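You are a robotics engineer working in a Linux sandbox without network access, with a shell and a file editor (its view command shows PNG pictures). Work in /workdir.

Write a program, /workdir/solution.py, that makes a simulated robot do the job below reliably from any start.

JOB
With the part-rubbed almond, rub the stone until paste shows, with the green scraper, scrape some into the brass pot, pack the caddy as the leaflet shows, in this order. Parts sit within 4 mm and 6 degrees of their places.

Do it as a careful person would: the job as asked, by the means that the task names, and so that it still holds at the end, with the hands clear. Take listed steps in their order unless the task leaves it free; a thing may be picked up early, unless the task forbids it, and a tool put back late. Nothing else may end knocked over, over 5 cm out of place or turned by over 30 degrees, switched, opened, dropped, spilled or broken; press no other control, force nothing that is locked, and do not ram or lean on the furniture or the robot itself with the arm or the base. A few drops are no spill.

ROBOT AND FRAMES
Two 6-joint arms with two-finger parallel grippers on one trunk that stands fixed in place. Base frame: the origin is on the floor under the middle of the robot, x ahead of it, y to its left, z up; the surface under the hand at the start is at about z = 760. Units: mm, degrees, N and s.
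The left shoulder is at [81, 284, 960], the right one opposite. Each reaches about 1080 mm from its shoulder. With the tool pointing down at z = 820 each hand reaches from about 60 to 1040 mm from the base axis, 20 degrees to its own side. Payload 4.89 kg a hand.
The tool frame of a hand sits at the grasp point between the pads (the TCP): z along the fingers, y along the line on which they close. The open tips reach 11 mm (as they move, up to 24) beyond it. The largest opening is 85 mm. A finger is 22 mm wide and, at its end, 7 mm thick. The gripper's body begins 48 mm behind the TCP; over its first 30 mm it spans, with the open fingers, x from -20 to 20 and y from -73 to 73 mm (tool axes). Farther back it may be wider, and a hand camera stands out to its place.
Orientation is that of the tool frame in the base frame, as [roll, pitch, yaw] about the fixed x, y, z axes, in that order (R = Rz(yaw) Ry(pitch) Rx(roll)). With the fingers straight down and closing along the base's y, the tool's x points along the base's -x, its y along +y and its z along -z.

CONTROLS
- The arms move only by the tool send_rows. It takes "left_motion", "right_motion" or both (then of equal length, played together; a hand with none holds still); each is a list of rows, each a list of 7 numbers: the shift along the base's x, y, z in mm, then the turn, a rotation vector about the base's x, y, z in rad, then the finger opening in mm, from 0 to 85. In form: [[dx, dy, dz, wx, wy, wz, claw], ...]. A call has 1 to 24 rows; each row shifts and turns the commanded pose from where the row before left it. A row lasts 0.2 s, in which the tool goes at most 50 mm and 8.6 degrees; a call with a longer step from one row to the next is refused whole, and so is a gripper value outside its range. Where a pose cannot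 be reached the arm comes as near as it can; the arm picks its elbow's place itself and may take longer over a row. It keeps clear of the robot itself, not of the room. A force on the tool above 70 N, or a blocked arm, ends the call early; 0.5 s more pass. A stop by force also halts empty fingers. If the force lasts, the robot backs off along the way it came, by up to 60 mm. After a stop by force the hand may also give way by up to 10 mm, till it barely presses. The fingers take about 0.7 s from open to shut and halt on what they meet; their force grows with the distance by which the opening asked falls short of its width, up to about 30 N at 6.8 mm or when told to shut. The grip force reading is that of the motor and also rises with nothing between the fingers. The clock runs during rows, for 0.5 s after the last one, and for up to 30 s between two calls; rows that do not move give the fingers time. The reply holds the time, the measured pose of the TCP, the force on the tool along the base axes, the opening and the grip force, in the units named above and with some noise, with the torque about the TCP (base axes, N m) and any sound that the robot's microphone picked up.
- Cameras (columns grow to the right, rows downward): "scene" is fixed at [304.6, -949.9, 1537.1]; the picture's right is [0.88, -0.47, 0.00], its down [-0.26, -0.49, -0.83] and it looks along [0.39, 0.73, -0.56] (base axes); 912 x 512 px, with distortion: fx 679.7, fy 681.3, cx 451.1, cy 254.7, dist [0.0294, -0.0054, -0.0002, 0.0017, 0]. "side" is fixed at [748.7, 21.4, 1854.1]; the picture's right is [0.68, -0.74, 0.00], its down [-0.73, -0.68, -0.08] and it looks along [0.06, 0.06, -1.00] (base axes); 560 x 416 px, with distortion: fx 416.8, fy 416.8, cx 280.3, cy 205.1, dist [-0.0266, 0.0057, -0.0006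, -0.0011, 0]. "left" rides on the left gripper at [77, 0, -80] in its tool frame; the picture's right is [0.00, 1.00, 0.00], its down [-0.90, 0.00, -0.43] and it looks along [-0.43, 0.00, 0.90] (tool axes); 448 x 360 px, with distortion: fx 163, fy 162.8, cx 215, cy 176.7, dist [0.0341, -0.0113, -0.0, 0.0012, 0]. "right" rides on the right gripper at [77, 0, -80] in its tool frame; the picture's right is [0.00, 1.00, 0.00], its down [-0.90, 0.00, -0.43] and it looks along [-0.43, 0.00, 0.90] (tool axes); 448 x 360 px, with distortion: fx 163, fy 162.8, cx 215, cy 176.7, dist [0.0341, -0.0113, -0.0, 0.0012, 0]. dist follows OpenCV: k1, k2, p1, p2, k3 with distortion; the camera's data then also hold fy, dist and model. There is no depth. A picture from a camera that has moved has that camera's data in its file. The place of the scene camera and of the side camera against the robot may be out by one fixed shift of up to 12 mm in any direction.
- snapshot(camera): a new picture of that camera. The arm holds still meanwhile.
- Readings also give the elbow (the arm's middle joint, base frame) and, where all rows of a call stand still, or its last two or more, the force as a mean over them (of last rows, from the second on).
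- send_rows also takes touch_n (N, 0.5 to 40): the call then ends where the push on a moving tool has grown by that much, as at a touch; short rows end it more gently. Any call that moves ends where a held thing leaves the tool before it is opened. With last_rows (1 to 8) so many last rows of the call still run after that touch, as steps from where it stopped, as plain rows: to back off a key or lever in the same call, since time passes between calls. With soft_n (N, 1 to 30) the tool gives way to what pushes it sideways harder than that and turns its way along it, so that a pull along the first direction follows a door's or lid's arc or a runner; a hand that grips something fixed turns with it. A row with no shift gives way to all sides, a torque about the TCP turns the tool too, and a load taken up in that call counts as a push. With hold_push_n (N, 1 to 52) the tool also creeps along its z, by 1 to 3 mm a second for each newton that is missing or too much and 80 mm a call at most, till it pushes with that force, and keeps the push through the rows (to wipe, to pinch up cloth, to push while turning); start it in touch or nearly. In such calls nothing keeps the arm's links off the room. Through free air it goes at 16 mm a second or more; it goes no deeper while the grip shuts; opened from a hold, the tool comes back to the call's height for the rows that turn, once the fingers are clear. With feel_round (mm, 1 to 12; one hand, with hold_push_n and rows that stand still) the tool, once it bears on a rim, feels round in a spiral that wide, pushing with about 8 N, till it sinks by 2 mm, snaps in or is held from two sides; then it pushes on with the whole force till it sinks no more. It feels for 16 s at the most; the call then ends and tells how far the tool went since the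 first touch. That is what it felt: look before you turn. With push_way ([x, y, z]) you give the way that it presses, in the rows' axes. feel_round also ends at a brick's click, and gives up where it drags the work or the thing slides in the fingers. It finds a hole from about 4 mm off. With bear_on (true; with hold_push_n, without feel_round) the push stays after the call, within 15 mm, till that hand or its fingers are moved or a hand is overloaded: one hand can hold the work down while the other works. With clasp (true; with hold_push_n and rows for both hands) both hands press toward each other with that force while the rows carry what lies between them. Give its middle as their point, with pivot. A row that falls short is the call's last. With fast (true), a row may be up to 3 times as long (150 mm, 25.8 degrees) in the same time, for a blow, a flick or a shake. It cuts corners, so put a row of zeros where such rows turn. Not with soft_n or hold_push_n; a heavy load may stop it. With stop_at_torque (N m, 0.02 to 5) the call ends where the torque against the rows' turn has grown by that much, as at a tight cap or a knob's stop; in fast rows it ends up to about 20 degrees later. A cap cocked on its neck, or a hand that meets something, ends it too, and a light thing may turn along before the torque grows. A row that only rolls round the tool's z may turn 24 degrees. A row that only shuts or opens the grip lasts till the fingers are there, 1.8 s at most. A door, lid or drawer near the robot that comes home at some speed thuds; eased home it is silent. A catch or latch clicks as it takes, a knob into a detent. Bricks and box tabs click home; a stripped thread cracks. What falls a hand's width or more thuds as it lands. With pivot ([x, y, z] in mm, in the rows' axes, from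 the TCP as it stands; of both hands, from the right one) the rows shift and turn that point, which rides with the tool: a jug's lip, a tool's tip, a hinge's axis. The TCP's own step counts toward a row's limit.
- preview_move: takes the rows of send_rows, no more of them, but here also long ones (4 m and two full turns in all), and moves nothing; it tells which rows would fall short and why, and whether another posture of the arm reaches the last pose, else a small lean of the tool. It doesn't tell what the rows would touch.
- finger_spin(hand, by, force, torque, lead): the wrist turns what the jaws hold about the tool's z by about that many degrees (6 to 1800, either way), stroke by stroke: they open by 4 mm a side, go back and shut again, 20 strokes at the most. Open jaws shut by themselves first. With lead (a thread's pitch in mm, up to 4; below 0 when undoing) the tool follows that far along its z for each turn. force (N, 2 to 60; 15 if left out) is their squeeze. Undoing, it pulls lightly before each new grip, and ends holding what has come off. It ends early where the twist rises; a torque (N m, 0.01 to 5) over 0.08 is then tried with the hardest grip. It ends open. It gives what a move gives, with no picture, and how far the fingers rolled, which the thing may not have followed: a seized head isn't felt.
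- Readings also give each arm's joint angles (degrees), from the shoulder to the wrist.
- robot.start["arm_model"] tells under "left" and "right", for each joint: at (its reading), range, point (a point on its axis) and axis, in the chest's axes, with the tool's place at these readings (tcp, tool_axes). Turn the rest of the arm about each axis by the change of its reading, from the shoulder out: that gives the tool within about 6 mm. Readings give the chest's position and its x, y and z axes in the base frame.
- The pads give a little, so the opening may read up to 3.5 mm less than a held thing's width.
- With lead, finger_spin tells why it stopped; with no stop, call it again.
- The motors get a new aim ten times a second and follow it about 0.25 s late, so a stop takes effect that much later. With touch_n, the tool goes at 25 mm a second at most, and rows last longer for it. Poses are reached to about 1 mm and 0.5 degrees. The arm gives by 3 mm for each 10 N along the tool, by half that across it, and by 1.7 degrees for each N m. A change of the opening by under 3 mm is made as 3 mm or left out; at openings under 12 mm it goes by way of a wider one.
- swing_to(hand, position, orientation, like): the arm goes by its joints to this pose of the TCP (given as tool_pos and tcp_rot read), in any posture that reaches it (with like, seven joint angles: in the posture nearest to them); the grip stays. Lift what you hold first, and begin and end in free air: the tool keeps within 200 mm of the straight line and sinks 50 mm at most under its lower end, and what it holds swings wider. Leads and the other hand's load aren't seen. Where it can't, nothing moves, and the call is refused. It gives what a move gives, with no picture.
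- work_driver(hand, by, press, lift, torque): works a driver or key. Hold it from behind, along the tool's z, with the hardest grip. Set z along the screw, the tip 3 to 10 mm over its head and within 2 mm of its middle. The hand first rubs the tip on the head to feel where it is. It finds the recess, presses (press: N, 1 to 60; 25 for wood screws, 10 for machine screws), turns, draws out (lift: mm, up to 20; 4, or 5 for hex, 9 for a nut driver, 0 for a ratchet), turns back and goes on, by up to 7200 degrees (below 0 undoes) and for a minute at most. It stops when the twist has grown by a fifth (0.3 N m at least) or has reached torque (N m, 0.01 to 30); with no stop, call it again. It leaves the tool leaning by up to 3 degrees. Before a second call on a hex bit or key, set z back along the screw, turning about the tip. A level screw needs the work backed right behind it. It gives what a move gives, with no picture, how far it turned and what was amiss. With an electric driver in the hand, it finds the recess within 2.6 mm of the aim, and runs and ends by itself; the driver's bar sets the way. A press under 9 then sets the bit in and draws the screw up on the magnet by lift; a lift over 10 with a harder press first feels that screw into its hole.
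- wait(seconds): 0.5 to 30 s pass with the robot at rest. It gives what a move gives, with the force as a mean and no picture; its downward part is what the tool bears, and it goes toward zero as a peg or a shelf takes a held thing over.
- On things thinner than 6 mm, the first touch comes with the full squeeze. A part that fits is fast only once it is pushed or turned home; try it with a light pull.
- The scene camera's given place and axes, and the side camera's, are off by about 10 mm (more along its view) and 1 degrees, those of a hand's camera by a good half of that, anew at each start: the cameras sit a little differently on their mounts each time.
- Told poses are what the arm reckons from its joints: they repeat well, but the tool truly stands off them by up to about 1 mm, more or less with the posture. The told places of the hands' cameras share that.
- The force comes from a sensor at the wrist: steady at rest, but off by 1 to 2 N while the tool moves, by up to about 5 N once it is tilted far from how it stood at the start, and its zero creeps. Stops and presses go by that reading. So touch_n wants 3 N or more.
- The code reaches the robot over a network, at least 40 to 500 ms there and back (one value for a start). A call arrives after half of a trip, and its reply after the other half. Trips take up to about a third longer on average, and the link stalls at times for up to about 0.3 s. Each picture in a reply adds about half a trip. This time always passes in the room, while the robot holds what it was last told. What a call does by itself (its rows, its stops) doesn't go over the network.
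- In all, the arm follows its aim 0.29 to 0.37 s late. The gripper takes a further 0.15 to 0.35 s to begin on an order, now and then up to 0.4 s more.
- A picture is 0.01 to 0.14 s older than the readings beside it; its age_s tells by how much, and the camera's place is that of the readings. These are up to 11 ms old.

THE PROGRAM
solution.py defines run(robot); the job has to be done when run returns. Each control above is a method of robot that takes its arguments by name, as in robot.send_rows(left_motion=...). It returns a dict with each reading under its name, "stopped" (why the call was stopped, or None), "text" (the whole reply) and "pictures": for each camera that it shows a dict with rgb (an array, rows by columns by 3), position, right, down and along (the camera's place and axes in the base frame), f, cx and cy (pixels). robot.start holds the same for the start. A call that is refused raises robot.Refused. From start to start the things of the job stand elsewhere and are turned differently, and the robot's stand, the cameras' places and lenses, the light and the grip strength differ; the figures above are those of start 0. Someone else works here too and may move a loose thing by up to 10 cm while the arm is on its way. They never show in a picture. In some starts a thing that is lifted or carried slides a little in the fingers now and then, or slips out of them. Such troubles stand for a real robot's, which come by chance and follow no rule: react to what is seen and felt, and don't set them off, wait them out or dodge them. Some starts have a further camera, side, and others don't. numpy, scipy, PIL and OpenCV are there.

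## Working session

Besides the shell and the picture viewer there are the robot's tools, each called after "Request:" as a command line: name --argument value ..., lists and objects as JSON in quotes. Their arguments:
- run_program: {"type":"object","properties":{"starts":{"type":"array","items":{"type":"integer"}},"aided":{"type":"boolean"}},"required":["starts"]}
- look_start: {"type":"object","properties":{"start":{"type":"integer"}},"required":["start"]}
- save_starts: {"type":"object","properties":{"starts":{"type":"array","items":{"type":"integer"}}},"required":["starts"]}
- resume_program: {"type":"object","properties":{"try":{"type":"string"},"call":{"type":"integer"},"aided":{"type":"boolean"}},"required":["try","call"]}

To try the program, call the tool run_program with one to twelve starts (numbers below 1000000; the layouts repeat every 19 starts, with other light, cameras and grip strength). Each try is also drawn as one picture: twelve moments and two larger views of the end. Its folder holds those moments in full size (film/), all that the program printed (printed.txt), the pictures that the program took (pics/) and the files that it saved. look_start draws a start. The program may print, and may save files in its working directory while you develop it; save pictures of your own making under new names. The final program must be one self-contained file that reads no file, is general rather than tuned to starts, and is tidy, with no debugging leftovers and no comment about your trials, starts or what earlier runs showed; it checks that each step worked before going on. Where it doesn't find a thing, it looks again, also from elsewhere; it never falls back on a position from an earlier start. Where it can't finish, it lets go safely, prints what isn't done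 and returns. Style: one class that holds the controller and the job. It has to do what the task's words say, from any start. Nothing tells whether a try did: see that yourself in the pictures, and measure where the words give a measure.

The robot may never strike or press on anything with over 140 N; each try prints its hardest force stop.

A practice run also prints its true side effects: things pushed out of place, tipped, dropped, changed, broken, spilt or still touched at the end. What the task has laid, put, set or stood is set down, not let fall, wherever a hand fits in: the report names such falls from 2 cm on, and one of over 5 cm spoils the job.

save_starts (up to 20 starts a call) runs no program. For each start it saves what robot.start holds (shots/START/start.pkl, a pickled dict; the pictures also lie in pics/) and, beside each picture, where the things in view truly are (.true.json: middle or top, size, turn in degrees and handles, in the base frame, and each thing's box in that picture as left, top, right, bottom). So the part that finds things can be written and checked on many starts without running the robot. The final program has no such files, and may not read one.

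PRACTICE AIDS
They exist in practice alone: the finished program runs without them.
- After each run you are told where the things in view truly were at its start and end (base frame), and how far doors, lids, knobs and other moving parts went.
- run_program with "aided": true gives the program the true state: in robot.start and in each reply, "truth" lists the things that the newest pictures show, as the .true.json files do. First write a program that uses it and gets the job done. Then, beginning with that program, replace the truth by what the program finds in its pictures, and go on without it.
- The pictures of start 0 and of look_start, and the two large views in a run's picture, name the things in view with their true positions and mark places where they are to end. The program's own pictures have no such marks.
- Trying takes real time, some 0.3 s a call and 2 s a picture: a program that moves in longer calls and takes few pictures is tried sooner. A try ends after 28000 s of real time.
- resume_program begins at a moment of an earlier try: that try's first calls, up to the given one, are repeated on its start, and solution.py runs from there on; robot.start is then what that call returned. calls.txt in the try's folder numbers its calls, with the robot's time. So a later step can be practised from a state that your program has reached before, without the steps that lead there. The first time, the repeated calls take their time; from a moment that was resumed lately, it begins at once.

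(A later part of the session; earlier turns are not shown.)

View /workdir/tmp/a.png

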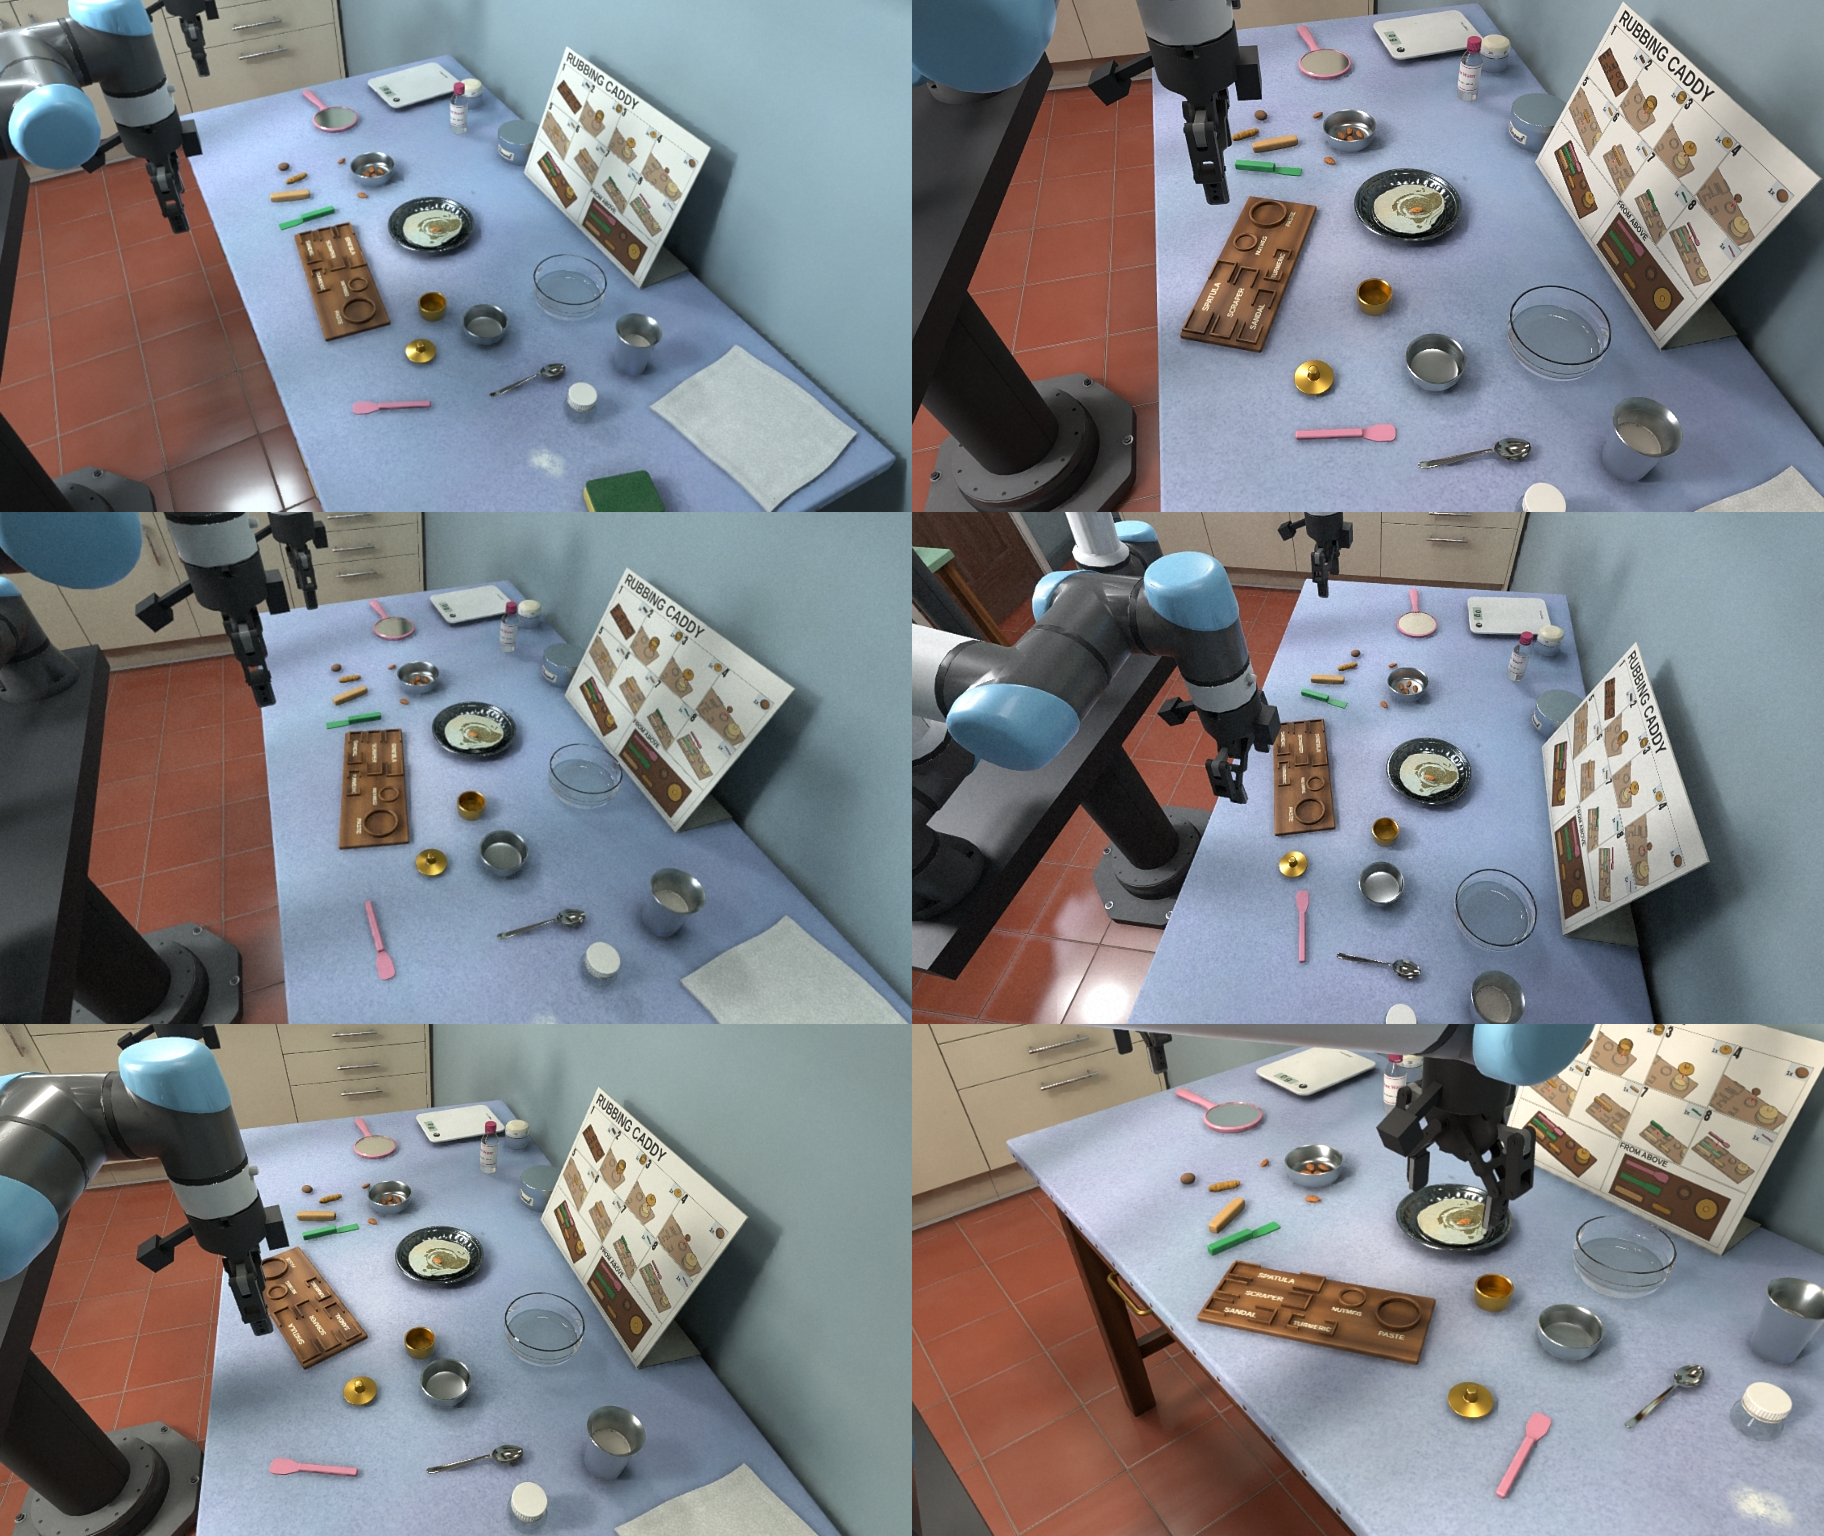

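View /workdir/tmp/l0.png

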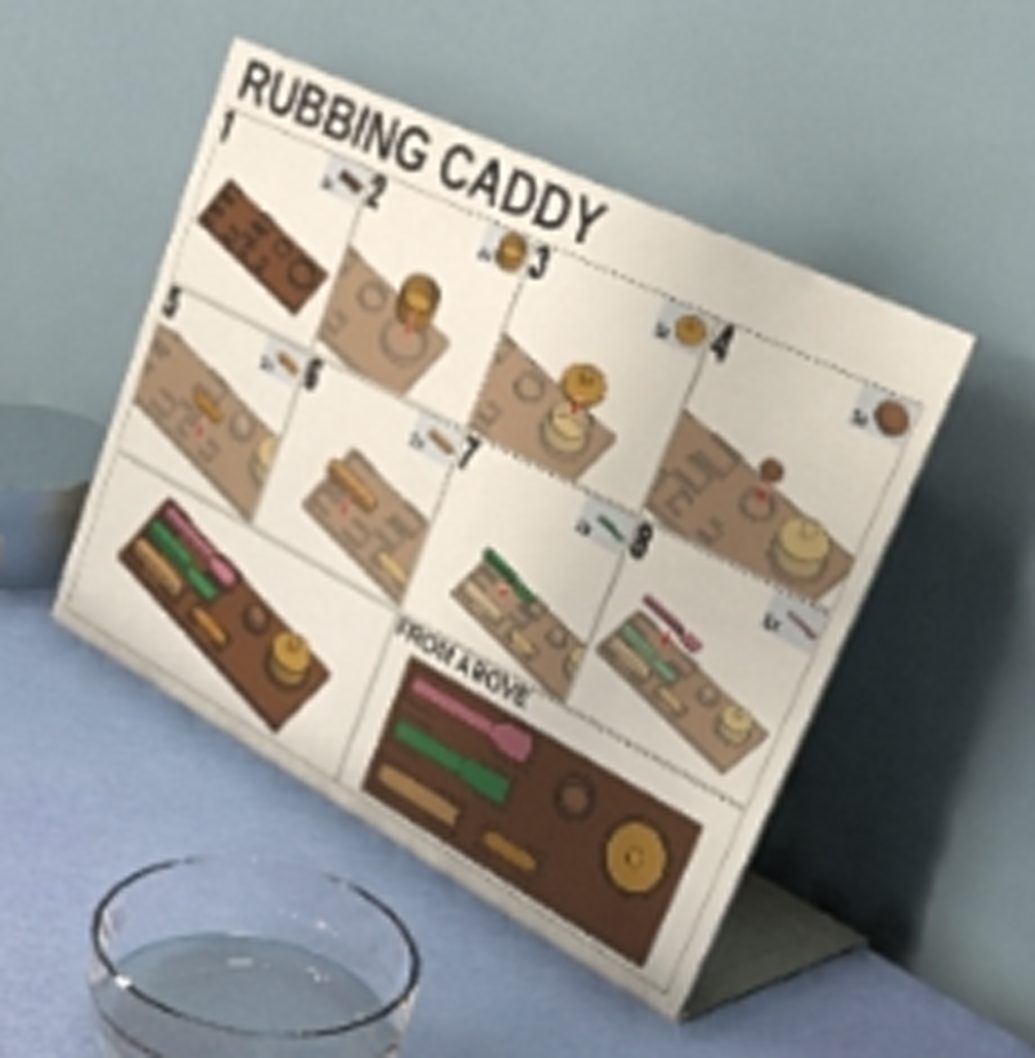

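View /workdir/tmp/b.png

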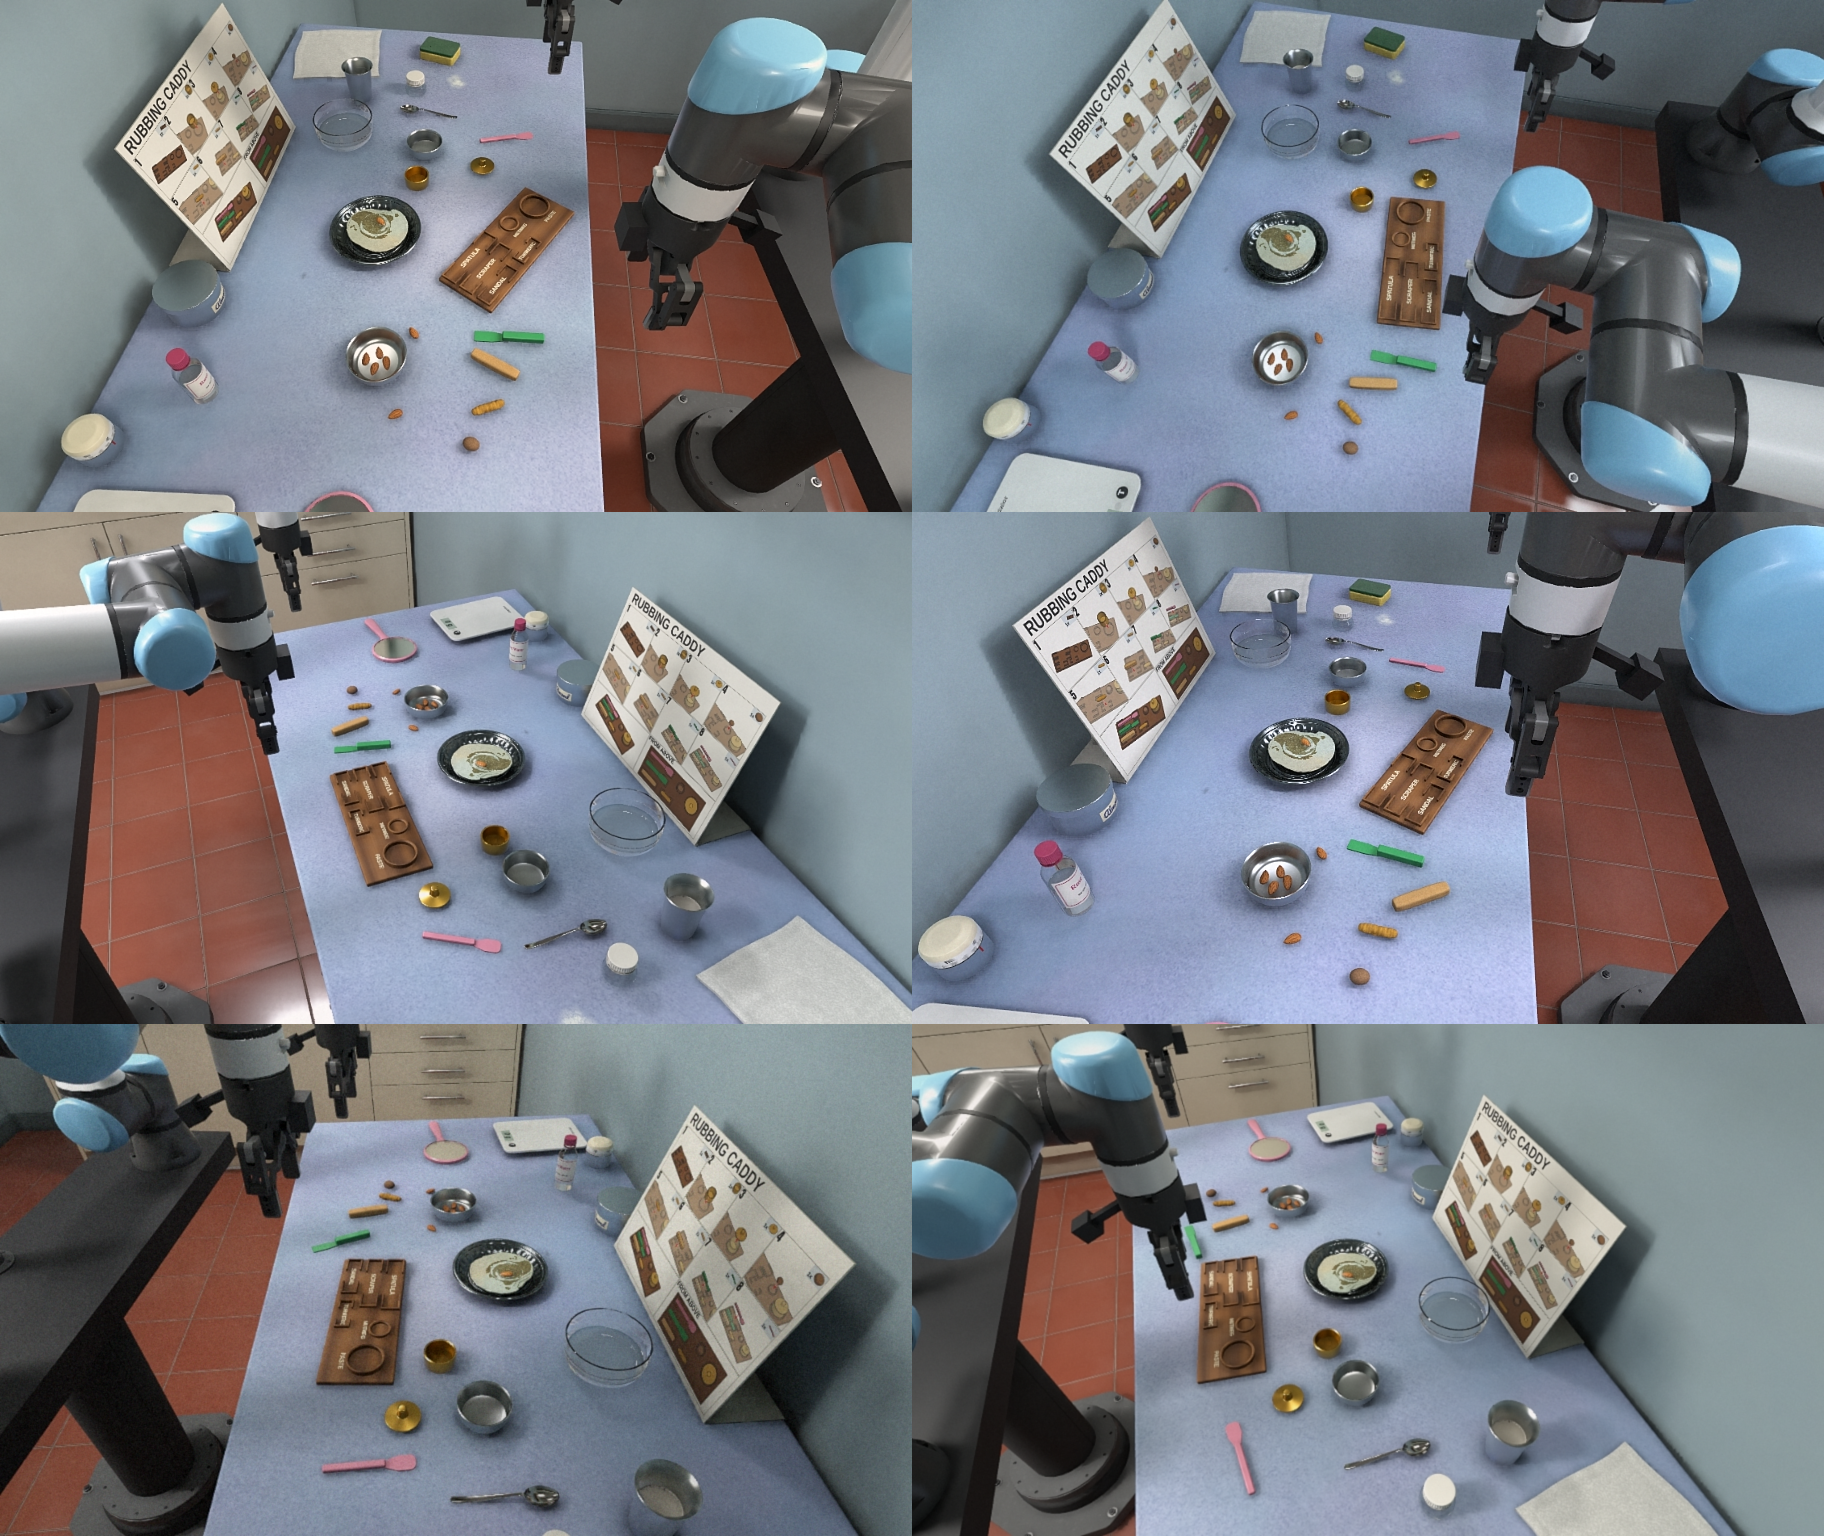

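View /workdir/tmp/c.png

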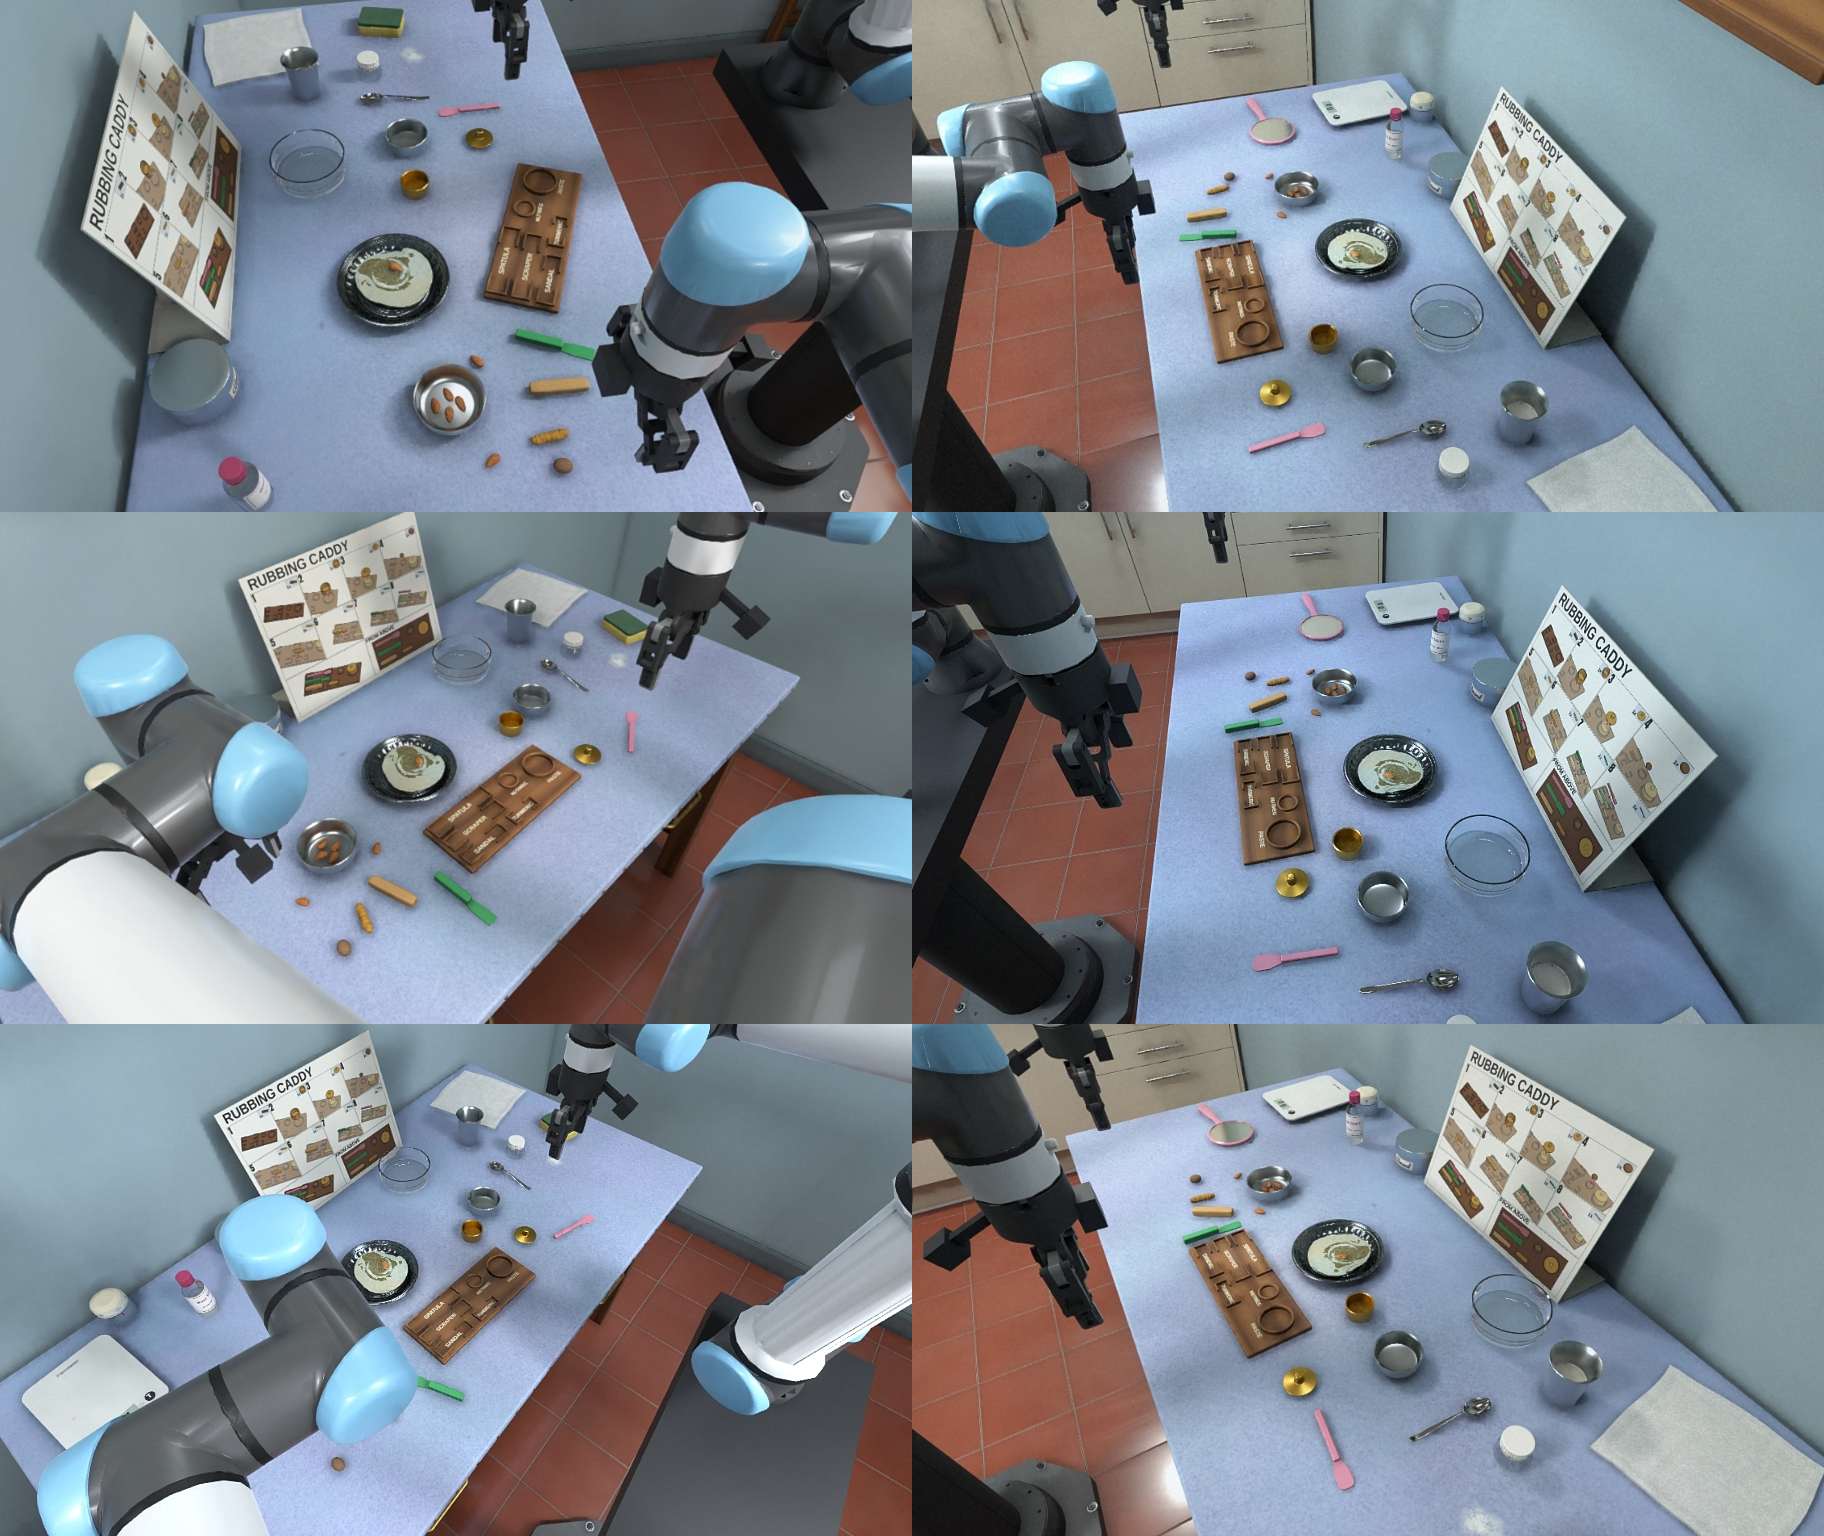

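```bash
cd /workdir; cat > tmp/tab.py <<'E'
import json,glob,pickle,collections,numpy as np
T=collections.defaultdict(dict)
for s in range(19):
    for f in glob.glob(f'shots/{s}/pics/*.true.json'):
        for t in json.load(open(f))['things']:
            if 'size' in t and t['name']!='almond': T[t['name']][s]=t
for n,d in T.items():
    print(n, {tuple(t['size']) for t in d.values()})
    print('  ',' | '.join(f"{s}:{t['centre'][0]:.0f},{t['centre'][1]:.0f},{t['centre'][2]:.0f} {t['yaw']:.0f}"+(f" t{t['tilt']}" if t['tilt'] else '') for s,t in sorted(d.items())))
for s in range(19):
    st=pickle.load(open(f'shots/{s}/start.pkl','rb'))
    print(s,st['left_tool_pos'],st['right_tool_pos'],st['chest position'],[(k,v['rgb'].shape[:2],v['f']) for k,v in st['pictures'].items()])
E
python3 tmp/tab.py
```

```text
part-rubbed almond {(24.0, 12.0, 7.0)}
   0:961,70,779 171 | 1:973,1,779 157 | 2:874,-19,779 -175 | 3:887,-77,779 121 | 4:884,-7,779 166 | 5:900,-176,779 122 | 6:886,-241,779 152 | 7:909,-246,779 129 | 8:933,-2,779 143 | 9:919,-46,779 133 | 10:846,-130,779 137 | 11:850,43,779 -173 | 12:806,-218,779 145 | 13:886,-120,779 136 | 14:924,-33,779 116 | 15:853,-51,779 141 | 16:932,-37,779 136 | 17:789,-202,779 149 | 18:904,-156,779 144
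rubbing stone {(111.0, 122.0, 13.0)}
   0:958,85,769 -67 | 1:974,16,769 -81 | 2:868,-6,769 -53 | 3:896,-65,769 -117 | 4:882,8,769 -72 | 5:908,-164,769 -116 | 6:887,-227,769 -86 | 7:916,-234,769 -109 | 8:937,12,769 -95 | 9:925,-33,769 -105 | 10:851,-116,769 -101 | 11:843,56,769 -51 | 12:809,-204,769 -93 | 13:892,-106,769 -102 | 14:934,-22,769 -122 | 15:857,-37,769 -97 | 16:937,-23,769 -102 | 17:791,-188,769 -89 | 18:908,-142,769 -94
green scraper {(120.0, 20.0, 14.0)}
   0:708,241,767 0 | 1:736,148,767 -174 | 2:632,135,767 -14 | 3:672,77,767 172 | 4:600,193,767 -10 | 5:720,11,767 1 | 6:631,-20,767 -6 | 7:667,4,767 -3 | 8:657,200,767 0 | 9:709,105,767 167 | 10:667,83,767 -9 | 11:520,149,767 -153 | 12:518,16,767 95 | 13:664,46,767 155 | 14:645,119,767 168 | 15:602,102,767 -179 | 16:684,168,767 6 | 17:529,-42,767 14 | 18:713,49,767 1
brass pot {(52.0, 52.0, 26.0)}
   0:893,-111,773 -72 | 1:899,-197,773 -91 | 2:783,-191,773 -80 | 3:805,-251,773 -83 | 4:818,-152,773 -70 | 5:804,-363,773 -68 | 6:791,-370,773 -94 | 7:844,-373,773 -104 | 8:809,-135,773 -100 | 9:870,-246,773 -111 | 10:816,-266,773 -95 | 11:737,-158,773 -104 | 12:716,-367,773 -85 | 13:835,-297,773 -98 | 14:808,-229,773 -96 | 15:791,-257,773 -93 | 16:832,-174,773 -98 | 17:690,-403,773 -92 | 18:877,-282,773 -103
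teak caddy {(300.0, 120.0, 19.0)}
   0:707,11,769 -106 | 1:758,-52,769 -90 | 2:608,-102,769 71 | 3:659,-120,769 -106 | 4:613,-37,769 -70 | 5:628,-182,769 105 | 6:604,-221,769 -60 | 7:655,-200,769 -127 | 8:676,-18,769 -84 | 9:686,-113,769 -89 | 10:616,-126,769 -111 | 11:603,-62,769 -88 | 12:561,-224,769 -99 | 13:643,-166,769 -113 | 14:675,-73,769 -89 | 15:673,-91,769 -93 | 16:709,-25,769 -87 | 17:582,-246,769 -97 | 18:720,-129,769 -87
face-pack spatula {(126.0, 23.0, 8.0)}
   0:695,-299,764 83 | 1:769,-372,764 163 | 2:721,-397,764 -4 | 3:574,-424,764 -93 | 4:710,-356,764 107 | 5:598,-519,764 154 | 6:614,-547,764 13 | 7:645,-519,764 -169 | 8:683,-356,764 -155 | 9:744,-419,764 -29 | 10:676,-447,764 173 | 11:651,-345,764 8 | 12:527,-519,764 95 | 13:704,-491,764 0 | 14:703,-404,764 4 | 15:603,-411,764 -61 | 16:728,-348,764 178 | 17:504,-569,764 -110 | 18:720,-485,764 -96
sandalwood stick {(85.0, 19.0, 17.0)}
   0:670,304,768 15 | 1:716,233,768 -10 | 2:646,201,768 11 | 3:688,165,768 15 | 4:592,259,768 7 | 5:699,73,768 -21 | 6:644,42,768 -158 | 7:694,57,768 150 | 8:701,253,768 10 | 9:700,181,768 14 | 10:605,152,768 31 | 11:560,254,768 -163 | 12:608,44,768 6 | 13:676,114,768 177 | 14:652,184,768 178 | 15:693,171,768 13 | 16:717,234,768 22 | 17:592,52,768 8 | 18:734,109,768 149
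turmeric root {(54.0, 15.0, 13.0)}
   0:709,370,767 26 | 1:742,297,767 19 | 2:590,239,767 23 | 3:704,234,767 -3 | 4:630,319,767 33 | 5:741,133,767 7 | 6:692,118,767 -23 | 7:708,131,767 19 | 8:731,310,767 -33 | 9:737,249,767 -12 | 10:657,216,767 -3 | 11:599,316,767 -17 | 12:605,128,767 -15 | 13:706,183,767 5 | 14:688,270,767 11 | 15:692,232,767 -21 | 16:744,306,767 9 | 17:601,101,767 -5 | 18:728,169,767 -7
nutmeg {(26.0, 20.0, 17.0)}
   0:697,415,769 -7 | 1:722,349,769 7 | 2:620,295,769 -27 | 3:685,288,769 12 | 4:639,373,769 23 | 5:696,188,769 -30 | 6:660,177,769 -11 | 7:736,189,769 -18 | 8:716,366,769 0 | 9:734,316,769 -8 | 10:669,285,769 5 | 11:592,366,769 -10 | 12:582,177,769 13 | 13:699,224,769 -16 | 14:720,310,769 12 | 15:677,284,769 -14 | 16:682,335,769 18 | 17:579,169,769 -4 | 18:735,241,769 -13
pot lid {(53.0, 53.0, 26.0)}
   0:798,-243,773 -61 | 1:848,-283,773 -81 | 2:687,-313,773 -86 | 3:695,-333,773 -84 | 4:661,-251,773 -91 | 5:688,-416,773 -111 | 6:628,-462,773 -88 | 7:703,-422,773 -95 | 8:685,-228,773 -97 | 9:731,-322,773 -83 | 10:664,-343,773 -95 | 11:688,-268,773 -71 | 12:620,-447,773 -91 | 13:699,-404,773 -99 | 14:703,-315,773 -95 | 15:631,-293,773 -86 | 16:733,-227,773 -93 | 17:584,-474,773 -89 | 18:724,-364,773 -100
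small steel bowl {(80.0, 80.0, 31.0)}
   0:905,-219,775 -87 | 5:817,-458,775 -96 | 6:795,-486,775 -94 | 7:831,-475,775 -96 | 10:816,-368,775 -90 | 12:735,-466,775 -92 | 13:837,-414,775 -90 | 17:720,-497,775 -94
wide steel bowl {(100.0, 100.0, 32.0)}
   1:910,251,776 -84 | 2:787,210,776 -83 | 3:853,158,776 -95 | 4:795,266,776 -86 | 6:829,43,776 -94 | 8:872,250,776 -91 | 9:879,194,776 -89 | 10:813,162,776 -90 | 11:744,270,776 -83 | 12:753,63,776 -92 | 13:835,116,776 -90 | 14:858,207,776 -88 | 15:828,189,776 -93 | 16:867,245,776 -90 | 17:753,32,776 -94 | 18:872,127,776 -89
teaspoon {(140.0, 29.0, 14.0)}
   5:814,-588,767 -10
hand mirror {(235.0, 115.0, 12.0)}
   15:838,514,766 -85
0 [497.2, 350.2, 1038.0] [621.7, -144.8, 1085.3] [-0.2, -0.0, 960.0] [('scene', (512, 912), 679.7), ('right', (360, 448), 163.0), ('left', (360, 448), 163.0), ('side', (416, 560), 416.8)]
1 [605.7, 349.5, 1051.8] [535.2, -166.2, 1085.0] [0.0, -0.0, 960.1] [('scene', (512, 912), 679.7), ('right', (360, 448), 163.0), ('left', (360, 448), 163.0), ('side', (416, 560), 538.5)]
2 [605.0, 275.4, 1027.9] [610.4, -252.5, 1086.6] [0.0, 0.1, 959.9] [('scene', (512, 912), 640.0), ('right', (360, 448), 163.0), ('left', (360, 448), 163.0), ('side', (416, 560), 400.8)]
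3 [637.5, 174.0, 1018.9] [517.9, -213.2, 1103.1] [0.0, -0.0, 959.9] [('scene', (512, 912), 495.4), ('right', (360, 448), 163.0), ('left', (360, 448), 163.0), ('side', (416, 560), 376.7)]
4 [602.7, 302.0, 1014.5] [639.5, -255.4, 1054.9] [-0.0, 0.1, 960.1] [('scene', (512, 912), 477.5), ('right', (360, 448), 163.0), ('left', (360, 448), 163.0), ('side', (416, 560), 405.8)]
5 [553.2, 90.0, 1054.7] [590.2, -408.3, 997.5] [0.0, -0.1, 960.1] [('scene', (512, 912), 513.0), ('right', (360, 448), 163.0), ('left', (360, 448), 163.0), ('side', (416, 560), 378.6)]
6 [602.5, 131.9, 1013.8] [626.7, -410.8, 1026.8] [-0.0, -0.0, 960.0] [('scene', (512, 912), 679.7), ('right', (360, 448), 163.0), ('left', (360, 448), 163.0), ('side', (416, 560), 417.0)]
7 [547.5, 119.2, 1089.9] [604.2, -352.7, 1085.5] [-0.1, -0.0, 960.0] [('scene', (512, 912), 546.8), ('right', (360, 448), 163.0), ('left', (360, 448), 163.0), ('side', (416, 560), 406.9)]
8 [569.1, 242.9, 1036.7] [516.1, -218.7, 1015.5] [-0.1, 0.2, 959.9] [('scene', (512, 912), 505.4), ('right', (360, 448), 163.0), ('left', (360, 448), 163.0), ('side', (416, 560), 530.5)]
9 [634.1, 282.7, 1042.0] [527.7, -187.4, 1075.7] [-0.0, -0.1, 960.0] [('scene', (512, 912), 679.7), ('right', (360, 448), 163.0), ('left', (360, 448), 163.0), ('side', (416, 560), 403.7)]
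10 [530.3, 182.0, 1079.6] [559.1, -364.8, 1081.5] [-0.2, -0.0, 960.1] [('scene', (512, 912), 559.1), ('right', (360, 448), 163.0), ('left', (360, 448), 163.0), ('side', (416, 560), 415.6)]
11 [544.2, 239.9, 1019.5] [540.1, -150.1, 1072.7] [0.0, -0.1, 960.0] [('scene', (512, 912), 548.9), ('right', (360, 448), 163.0), ('left', (360, 448), 163.0), ('side', (416, 560), 413.0)]
12 [556.8, 63.8, 1068.2] [520.6, -358.5, 1028.5] [-0.1, 0.0, 960.0] [('scene', (512, 912), 490.4), ('right', (360, 448), 163.0), ('left', (360, 448), 163.0), ('side', (416, 560), 408.1)]
13 [669.0, 246.0, 1008.2] [682.5, -320.4, 1016.0] [-0.1, 0.1, 960.0] [('scene', (512, 912), 621.0), ('right', (360, 448), 163.0), ('left', (360, 448), 163.0), ('side', (416, 560), 548.3)]
14 [627.1, 297.2, 1097.6] [524.2, -198.7, 1024.1] [0.0, -0.2, 959.9] [('scene', (512, 912), 679.7), ('right', (360, 448), 163.0), ('left', (360, 448), 163.0), ('side', (416, 560), 418.4)]
15 [725.3, 354.2, 999.3] [516.0, -218.2, 1073.9] [0.1, -0.0, 960.2] [('scene', (512, 912), 556.2), ('right', (360, 448), 163.0), ('left', (360, 448), 163.0), ('side', (416, 560), 418.2)]
16 [678.8, 343.1, 1068.9] [573.8, -247.0, 1092.7] [0.0, 0.0, 959.9] [('scene', (512, 912), 524.5), ('right', (360, 448), 163.0), ('left', (360, 448), 163.0), ('side', (416, 560), 523.2)]
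17 [547.9, 118.7, 1063.4] [541.0, -475.3, 1062.9] [-0.1, 0.1, 960.2] [('scene', (512, 912), 473.1), ('right', (360, 448), 163.0), ('left', (360, 448), 163.0), ('side', (416, 560), 548.3)]
18 [595.0, 140.4, 1019.0] [511.1, -305.3, 1037.3] [0.1, -0.3, 960.0] [('scene', (512, 912), 515.6), ('right', (360, 448), 163.0), ('left', (360, 448), 163.0), ('side', (416, 560), 388.5)]
```

```bash
cd /workdir; cat > lib0.py <<'E'
import numpy as np, pickle, cv2
from scipy.spatial.transform import Rotation as Rot
def down(yaw):
    return Rot.from_euler('xyz',[180,0,180+yaw],degrees=True).as_matrix()
class B:
    def __init__(s,robot):
        s.r=robot; s.last=robot.start; s.n=0
        s.claw={h:min(85,robot.start[h+'_finger_gap']) for h in ('left','right')}
        s.truth={}
        s.note(robot.start)
    def note(s,r):
        s.last=r
        tr=r.get('truth')
        if tr:
            for t in (tr['things'] if isinstance(tr,dict) else tr): s.truth[t['name']]=t
        return r
    def pose(s,h):
        return np.array(s.last[h+'_tool_pos'],float),Rot.from_euler('xyz',s.last[h+'_tcp_rot'],degrees=True).as_matrix()
    def rows(s,h,rows,**k):
        r=None
        for i in range(0,len(rows),24):
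            r=s.note(s.r.send_rows(**{h+'_motion':[[float(v) for v in x] for x in rows[i:i+24]]},**k))
            if r['stopped']: print('STOP',r['stopped']); break
        return r
    def move(s,h,p,R=None,claw=None,step=40,astep=7,**k):
        p0,R0=s.pose(h)
        if R is None:R=R0
        if claw is not None: s.claw[h]=claw
        d=np.array(p,float)-p0; w=Rot.from_matrix(R@R0.T).as_rotvec()
        n=int(max(1,np.ceil(np.linalg.norm(d)/step),np.ceil(np.degrees(np.linalg.norm(w))/astep)))
        return s.rows(h,[list(d/n)+list(w/n)+[s.claw[h]]]*n,**k)
    def grip(s,h,c):
        s.claw[h]=c
        return s.rows(h,[[0]*6+[c]])
    def snap(s,c,name=None):
        r=s.note(s.r.snapshot(camera=c))
        s.n+=1
        p=dict(r['pictures'][c]); p['truth']=r.get('truth'); p['read']={k:v for k,v in r.items() if k not in('pictures','text','truth')}
        pickle.dump(p,open(f'v{s.n:03d}_{name or c}.pkl','wb'))
        return p
    def show(s,h,tag=''):
        r=s.last
        print(tag,r['clock'],r[h+'_tool_pos'],r[h+'_tcp_rot'],'F',r[h+'_wrist_force'],'T',r[h+'_torque'],'gap',r[h+'_finger_gap'],r[h+'_gripper_force'],r['stopped'])
E
cat > exp1.py <<'E'
def run(robot):
    b=B(robot); T=b.truth
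    def at(n,dz,dx=0,dy=0): return np.array(T[n]['centre'])+[dx,dy,dz]
    r=b.move('left',at('green scraper',100,40),down(0)); print(r['text']); print(r['pictures'].keys())
    b.snap('left','scraper')
    b.move('left',at('green scraper',50,40),down(90)); b.snap('left','scraper2')
    b.move('left',at('turmeric root',50,40),down(0)); b.snap('left','turm')
    b.move('left',at('teak caddy',120,40),down(0)); b.snap('left','caddy')
    b.move('left',at('teak caddy',40,40,80),down(0)); b.snap('left','caddy2')
    b.move('left',at('teak caddy',40,40,-10),down(0)); b.snap('left','caddy3')
    b.move('left',at('rubbing stone',100,0),down(0)); b.snap('left','stone')
    b.move('left',at('rubbing stone',40,20),down(0)); b.snap('left','stone2')
    b.grip('left',12); b.snap('left','stone3')
    b.move('left',[600,350,1000],down(0),85)
    b.move('right',at('brass pot',60,0),down(0)); b.snap('right','pot')
    b.move('right',at('pot lid',60,0),down(0)); b.snap('right','lid')
    b.move('right',at('face-pack spatula',60,40),down(0)); b.snap('right','spat')
    b.move('right',at('teak caddy',40,40,-90),down(0)); b.snap('right','caddy4')
    b.move('right',[950,-100,980],down(0))
    R=Rot.from_euler('y',-45,degrees=True).as_matrix()@down(0)
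    b.move('right',[1060,-50,950],R); b.show('right'); b.snap('right','leaf')
    b.move('right',[1090,-100,900],R); b.show('right'); b.snap('right','leaf2')
    b.move('right',[700,-200,1000],down(0))
E
cat lib0.py exp1.py > solution.py
```

```text
(no output)
```

Request:
run_program --starts '[0]' --aided true

```text
start 0: the program crashed; ended at 3 s after 2 calls; force stops 0; side effects: none; picture: runs/002_start0/film.png
truly, at the start (base frame, mm): part-rubbed almond middle [961.0, 70.0, 779.0], turned 171.0 degrees; rubbing stone middle [958.0, 85.0, 769.0], turned -67.0 degrees; green scraper middle [708.0, 241.0, 767.0], turned 0.0 degrees; brass pot middle [893.0, -111.0, 773.0], turned -72.0 degrees; teak caddy middle [707.0, 11.0, 769.0], turned -106.0 degrees; face-pack spatula middle [695.0, -299.0, 764.0], turned 83.0 degrees; sandalwood stick middle [670.0, 304.0, 768.0], turned 15.0 degrees; turmeric root middle [709.0, 370.0, 767.0], turned 26.0 degrees; nutmeg middle [697.0, 415.0, 769.0], turned -7.0 degrees; pot lid middle [798.0, -243.0, 773.0], turned -61.0 degrees; small steel bowl middle [905.0, -219.0, 775.0], turned -87.0 degrees; almond middle [832.0, 394.0, 764.0], turned 33.0 degrees; almond middle [833.0, 247.0, 764.0], turned -47.0 degrees; left table drawer middle [711.0, 343.0, 645.0], slid to 0.0 (shut 0.0, open 300.0)
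truly, at the end (base frame, mm): part-rubbed almond middle [961.0, 70.0, 779.0], turned 171.0 degrees; rubbing stone middle [958.0, 85.0, 769.0], turned -67.0 degrees; green scraper middle [708.0, 241.0, 767.0], turned 0.0 degrees; brass pot middle [893.0, -111.0, 773.0], turned -72.0 degrees; teak caddy middle [707.0, 11.0, 769.0], turned -106.0 degrees; face-pack spatula middle [695.0, -299.0, 764.0], turned 83.0 degrees; sandalwood stick middle [670.0, 304.0, 768.0], turned 15.0 degrees; turmeric root middle [709.0, 370.0, 767.0], turned 26.0 degrees; nutmeg middle [697.0, 415.0, 769.0], turned -7.0 degrees; pot lid middle [798.0, -243.0, 773.0], turned -61.0 degrees; almond middle [833.0, 247.0, 764.0], turned -47.0 degrees; almond middle [865.0, 313.0, 768.0], turned 108.0 degrees; almond middle [881.0, 296.0, 768.0], turned -67.0 degrees; wide steel bowl middle [881.0, 310.0, 776.0], turned -87.0 degrees; almond middle [883.0, 326.0, 768.0], turned 83.0 degrees; almond middle [901.0, 311.0, 768.0], turned -82.0 degrees
truly, parts that move: left table drawer slides from 0 (shut) to 300 (open) mm: 0 at the start, 0 to 0 on the way, 0 at the end
clock: 2.6
left_tool_pos: [748.0, 240.7, 867.3]
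left_tcp_rot: [179.9, -0.1, 179.9]
left_wrist_force: [0.1, -0.6, 0.1]
left_torque: [0.06, 0.02, -0.01]
left_finger_gap: 85.1
left_gripper_force: 0.0
left_joint angles: [3.8, 37.0, 0.0, 81.9, 118.8, 90.1, 3.7]
left_elbow: [315.0, 395.9, 1299.0]
right_tool_pos: [621.6, -144.9, 1085.4]
right_tcp_rot: [-180.0, 0.0, -180.0]
right_wrist_force: [0.0, -0.2, 0.1]
right_torque: [0.01, 0.0, -0.01]
right_finger_gap: 85.1
right_gripper_force: 0.0
right_joint angles: [13.7, 16.6, 0.0, 79.3, 95.9, 90.0, 13.7]
right_elbow: [176.1, -384.0, 1366.9]
left joints allow a turn about the tool's z of: [170.0, -170.0]
chest position: [-0.2, -0.1, 960.0]
chest axes: [[1.0, -0.0001, 0.0], [0.0001, 1.0, 0.0001], [0.0, -0.0001, 1.0]]
dict_keys([])
Traceback (most recent call last):
  File "solution.py", line 49, in run
    b.move('left',at('green scraper',50,40),down(90)); b.snap('left','scraper2')
    ~~~~~~^^^^^^^^^^^^^^^^^^^^^^^^^^^^^^^^^^^^^^^^^^^
  File "solution.py", line 26, in move
    p0,R0=s.pose(h)
          ~~~~~~^^^
  File "solution.py", line 18, in pose
    return np.array(s.last[h+'_tool_pos'],float),Rot.from_euler('xyz',s.last[h+'_tcp_rot'],degrees=True).as_matrix()
                    ~~~~~~^^^^^^^^^^^^^^^
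KeyError: 'left_tool_pos'
```

```bash
cd /workdir; python3 - <<'E'
s=open('lib0.py').read()
s=s.replace("        s.last=r\n","        if 'left_tool_pos' in r: s.last=r\n")
s=s.replace("p['read']={k:v for k,v in r.items()","p['read']={k:v for k,v in s.last.items()")
open('lib0.py','w').write(s)
E
cat lib0.py exp1.py > solution.py; ls runs/*; cat runs/002_start0/calls.txt
```

```text
calls.txt
film
film.png
pics
printed.txt
solution.py
v001_scraper.pkl
1 2.6 s send_rows
2 2.8 s snapshot
```

Request:
run_program --starts '[0]' --aided true

```text
start 0: the program ran to its end; ended at 46 s after 33 calls; force stops 0; side effects: none; picture: runs/003_start0/film.png
truly, at the start (base frame, mm): part-rubbed almond middle [961.0, 70.0, 779.0], turned 171.0 degrees; rubbing stone middle [958.0, 85.0, 769.0], turned -67.0 degrees; green scraper middle [708.0, 241.0, 767.0], turned 0.0 degrees; brass pot middle [893.0, -111.0, 773.0], turned -72.0 degrees; teak caddy middle [707.0, 11.0, 769.0], turned -106.0 degrees; face-pack spatula middle [695.0, -299.0, 764.0], turned 83.0 degrees; sandalwood stick middle [670.0, 304.0, 768.0], turned 15.0 degrees; turmeric root middle [709.0, 370.0, 767.0], turned 26.0 degrees; nutmeg middle [697.0, 415.0, 769.0], turned -7.0 degrees; pot lid middle [798.0, -243.0, 773.0], turned -61.0 degrees; small steel bowl middle [905.0, -219.0, 775.0], turned -87.0 degrees; almond middle [832.0, 394.0, 764.0], turned 33.0 degrees; almond middle [833.0, 247.0, 764.0], turned -47.0 degrees; left table drawer middle [711.0, 343.0, 645.0], slid to 0.0 (shut 0.0, open 300.0)
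truly, at the end (base frame, mm): part-rubbed almond middle [961.0, 70.0, 779.0], turned 171.0 degrees; rubbing stone middle [958.0, 85.0, 769.0], turned -67.0 degrees; green scraper middle [708.0, 241.0, 767.0], turned 0.0 degrees; brass pot middle [893.0, -111.0, 773.0], turned -72.0 degrees; teak caddy middle [707.0, 11.0, 769.0], turned -106.0 degrees; face-pack spatula middle [695.0, -299.0, 764.0], turned 83.0 degrees; sandalwood stick middle [670.0, 304.0, 768.0], turned 15.0 degrees; turmeric root middle [709.0, 370.0, 767.0], turned 26.0 degrees; nutmeg middle [697.0, 415.0, 769.0], turned -7.0 degrees; pot lid middle [798.0, -243.0, 773.0], turned -61.0 degrees; small steel bowl middle [905.0, -219.0, 775.0], turned -87.0 degrees; almond middle [832.0, 394.0, 764.0], turned 33.0 degrees; almond middle [833.0, 247.0, 764.0], turned -47.0 degrees; almond middle [865.0, 313.0, 768.0], turned 108.0 degrees; wide steel bowl middle [881.0, 310.0, 776.0], turned -87.0 degrees; almond middle [883.0, 326.0, 768.0], turned 83.0 degrees
truly, parts that move: left table drawer slides from 0 (shut) to 300 (open) mm: 0 at the start, 0 to 0 on the way, 0 at the end; right table drawer slides from 0 (shut) to 300 (open) mm: 0 at the start, 0 to 0 on the way, 0 at the end
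clock: 2.6
left_tool_pos: [747.8, 241.1, 866.7]
left_tcp_rot: [179.9, -0.1, 179.9]
left_wrist_force: [0.2, -0.3, -0.3]
left_torque: [0.03, 0.04, 0.0]
left_finger_gap: 85.1
left_gripper_force: 0.0
left_joint angles: [3.7, 37.0, 0.0, 82.0, 118.9, 90.1, 3.6]
left_elbow: [315.0, 395.9, 1299.0]
right_tool_pos: [621.6, -144.9, 1085.4]
right_tcp_rot: [-180.0, 0.0, -180.0]
right_wrist_force: [-0.3, -0.1, 0.0]
right_torque: [-0.01, -0.04, 0.0]
right_finger_gap: 85.1
right_gripper_force: 0.0
right_joint angles: [13.7, 16.6, 0.0, 79.3, 95.9, 90.0, 13.7]
right_elbow: [176.1, -384.0, 1366.9]
left joints allow a turn about the tool's z of: [170.0, -170.0]
chest position: [-0.2, -0.1, 960.0]
chest axes: [[1.0, -0.0001, 0.0], [0.0001, 1.0, 0.0001], [0.0, -0.0001, 1.0]]
dict_keys([])
 41.2 [1026.8, -60.3, 946.7] [180.0, 36.1, 179.9] F [2.3, 0.2, 0.8] T [-0.03, 0.35, -0.01] gap 85.1 0.0 None
 42.7 [1039.5, -69.4, 937.1] [179.7, 38.6, 179.8] F [2.2, 0.5, 1.2] T [-0.06, 0.37, -0.05] gap 85.1 0.1 None
```

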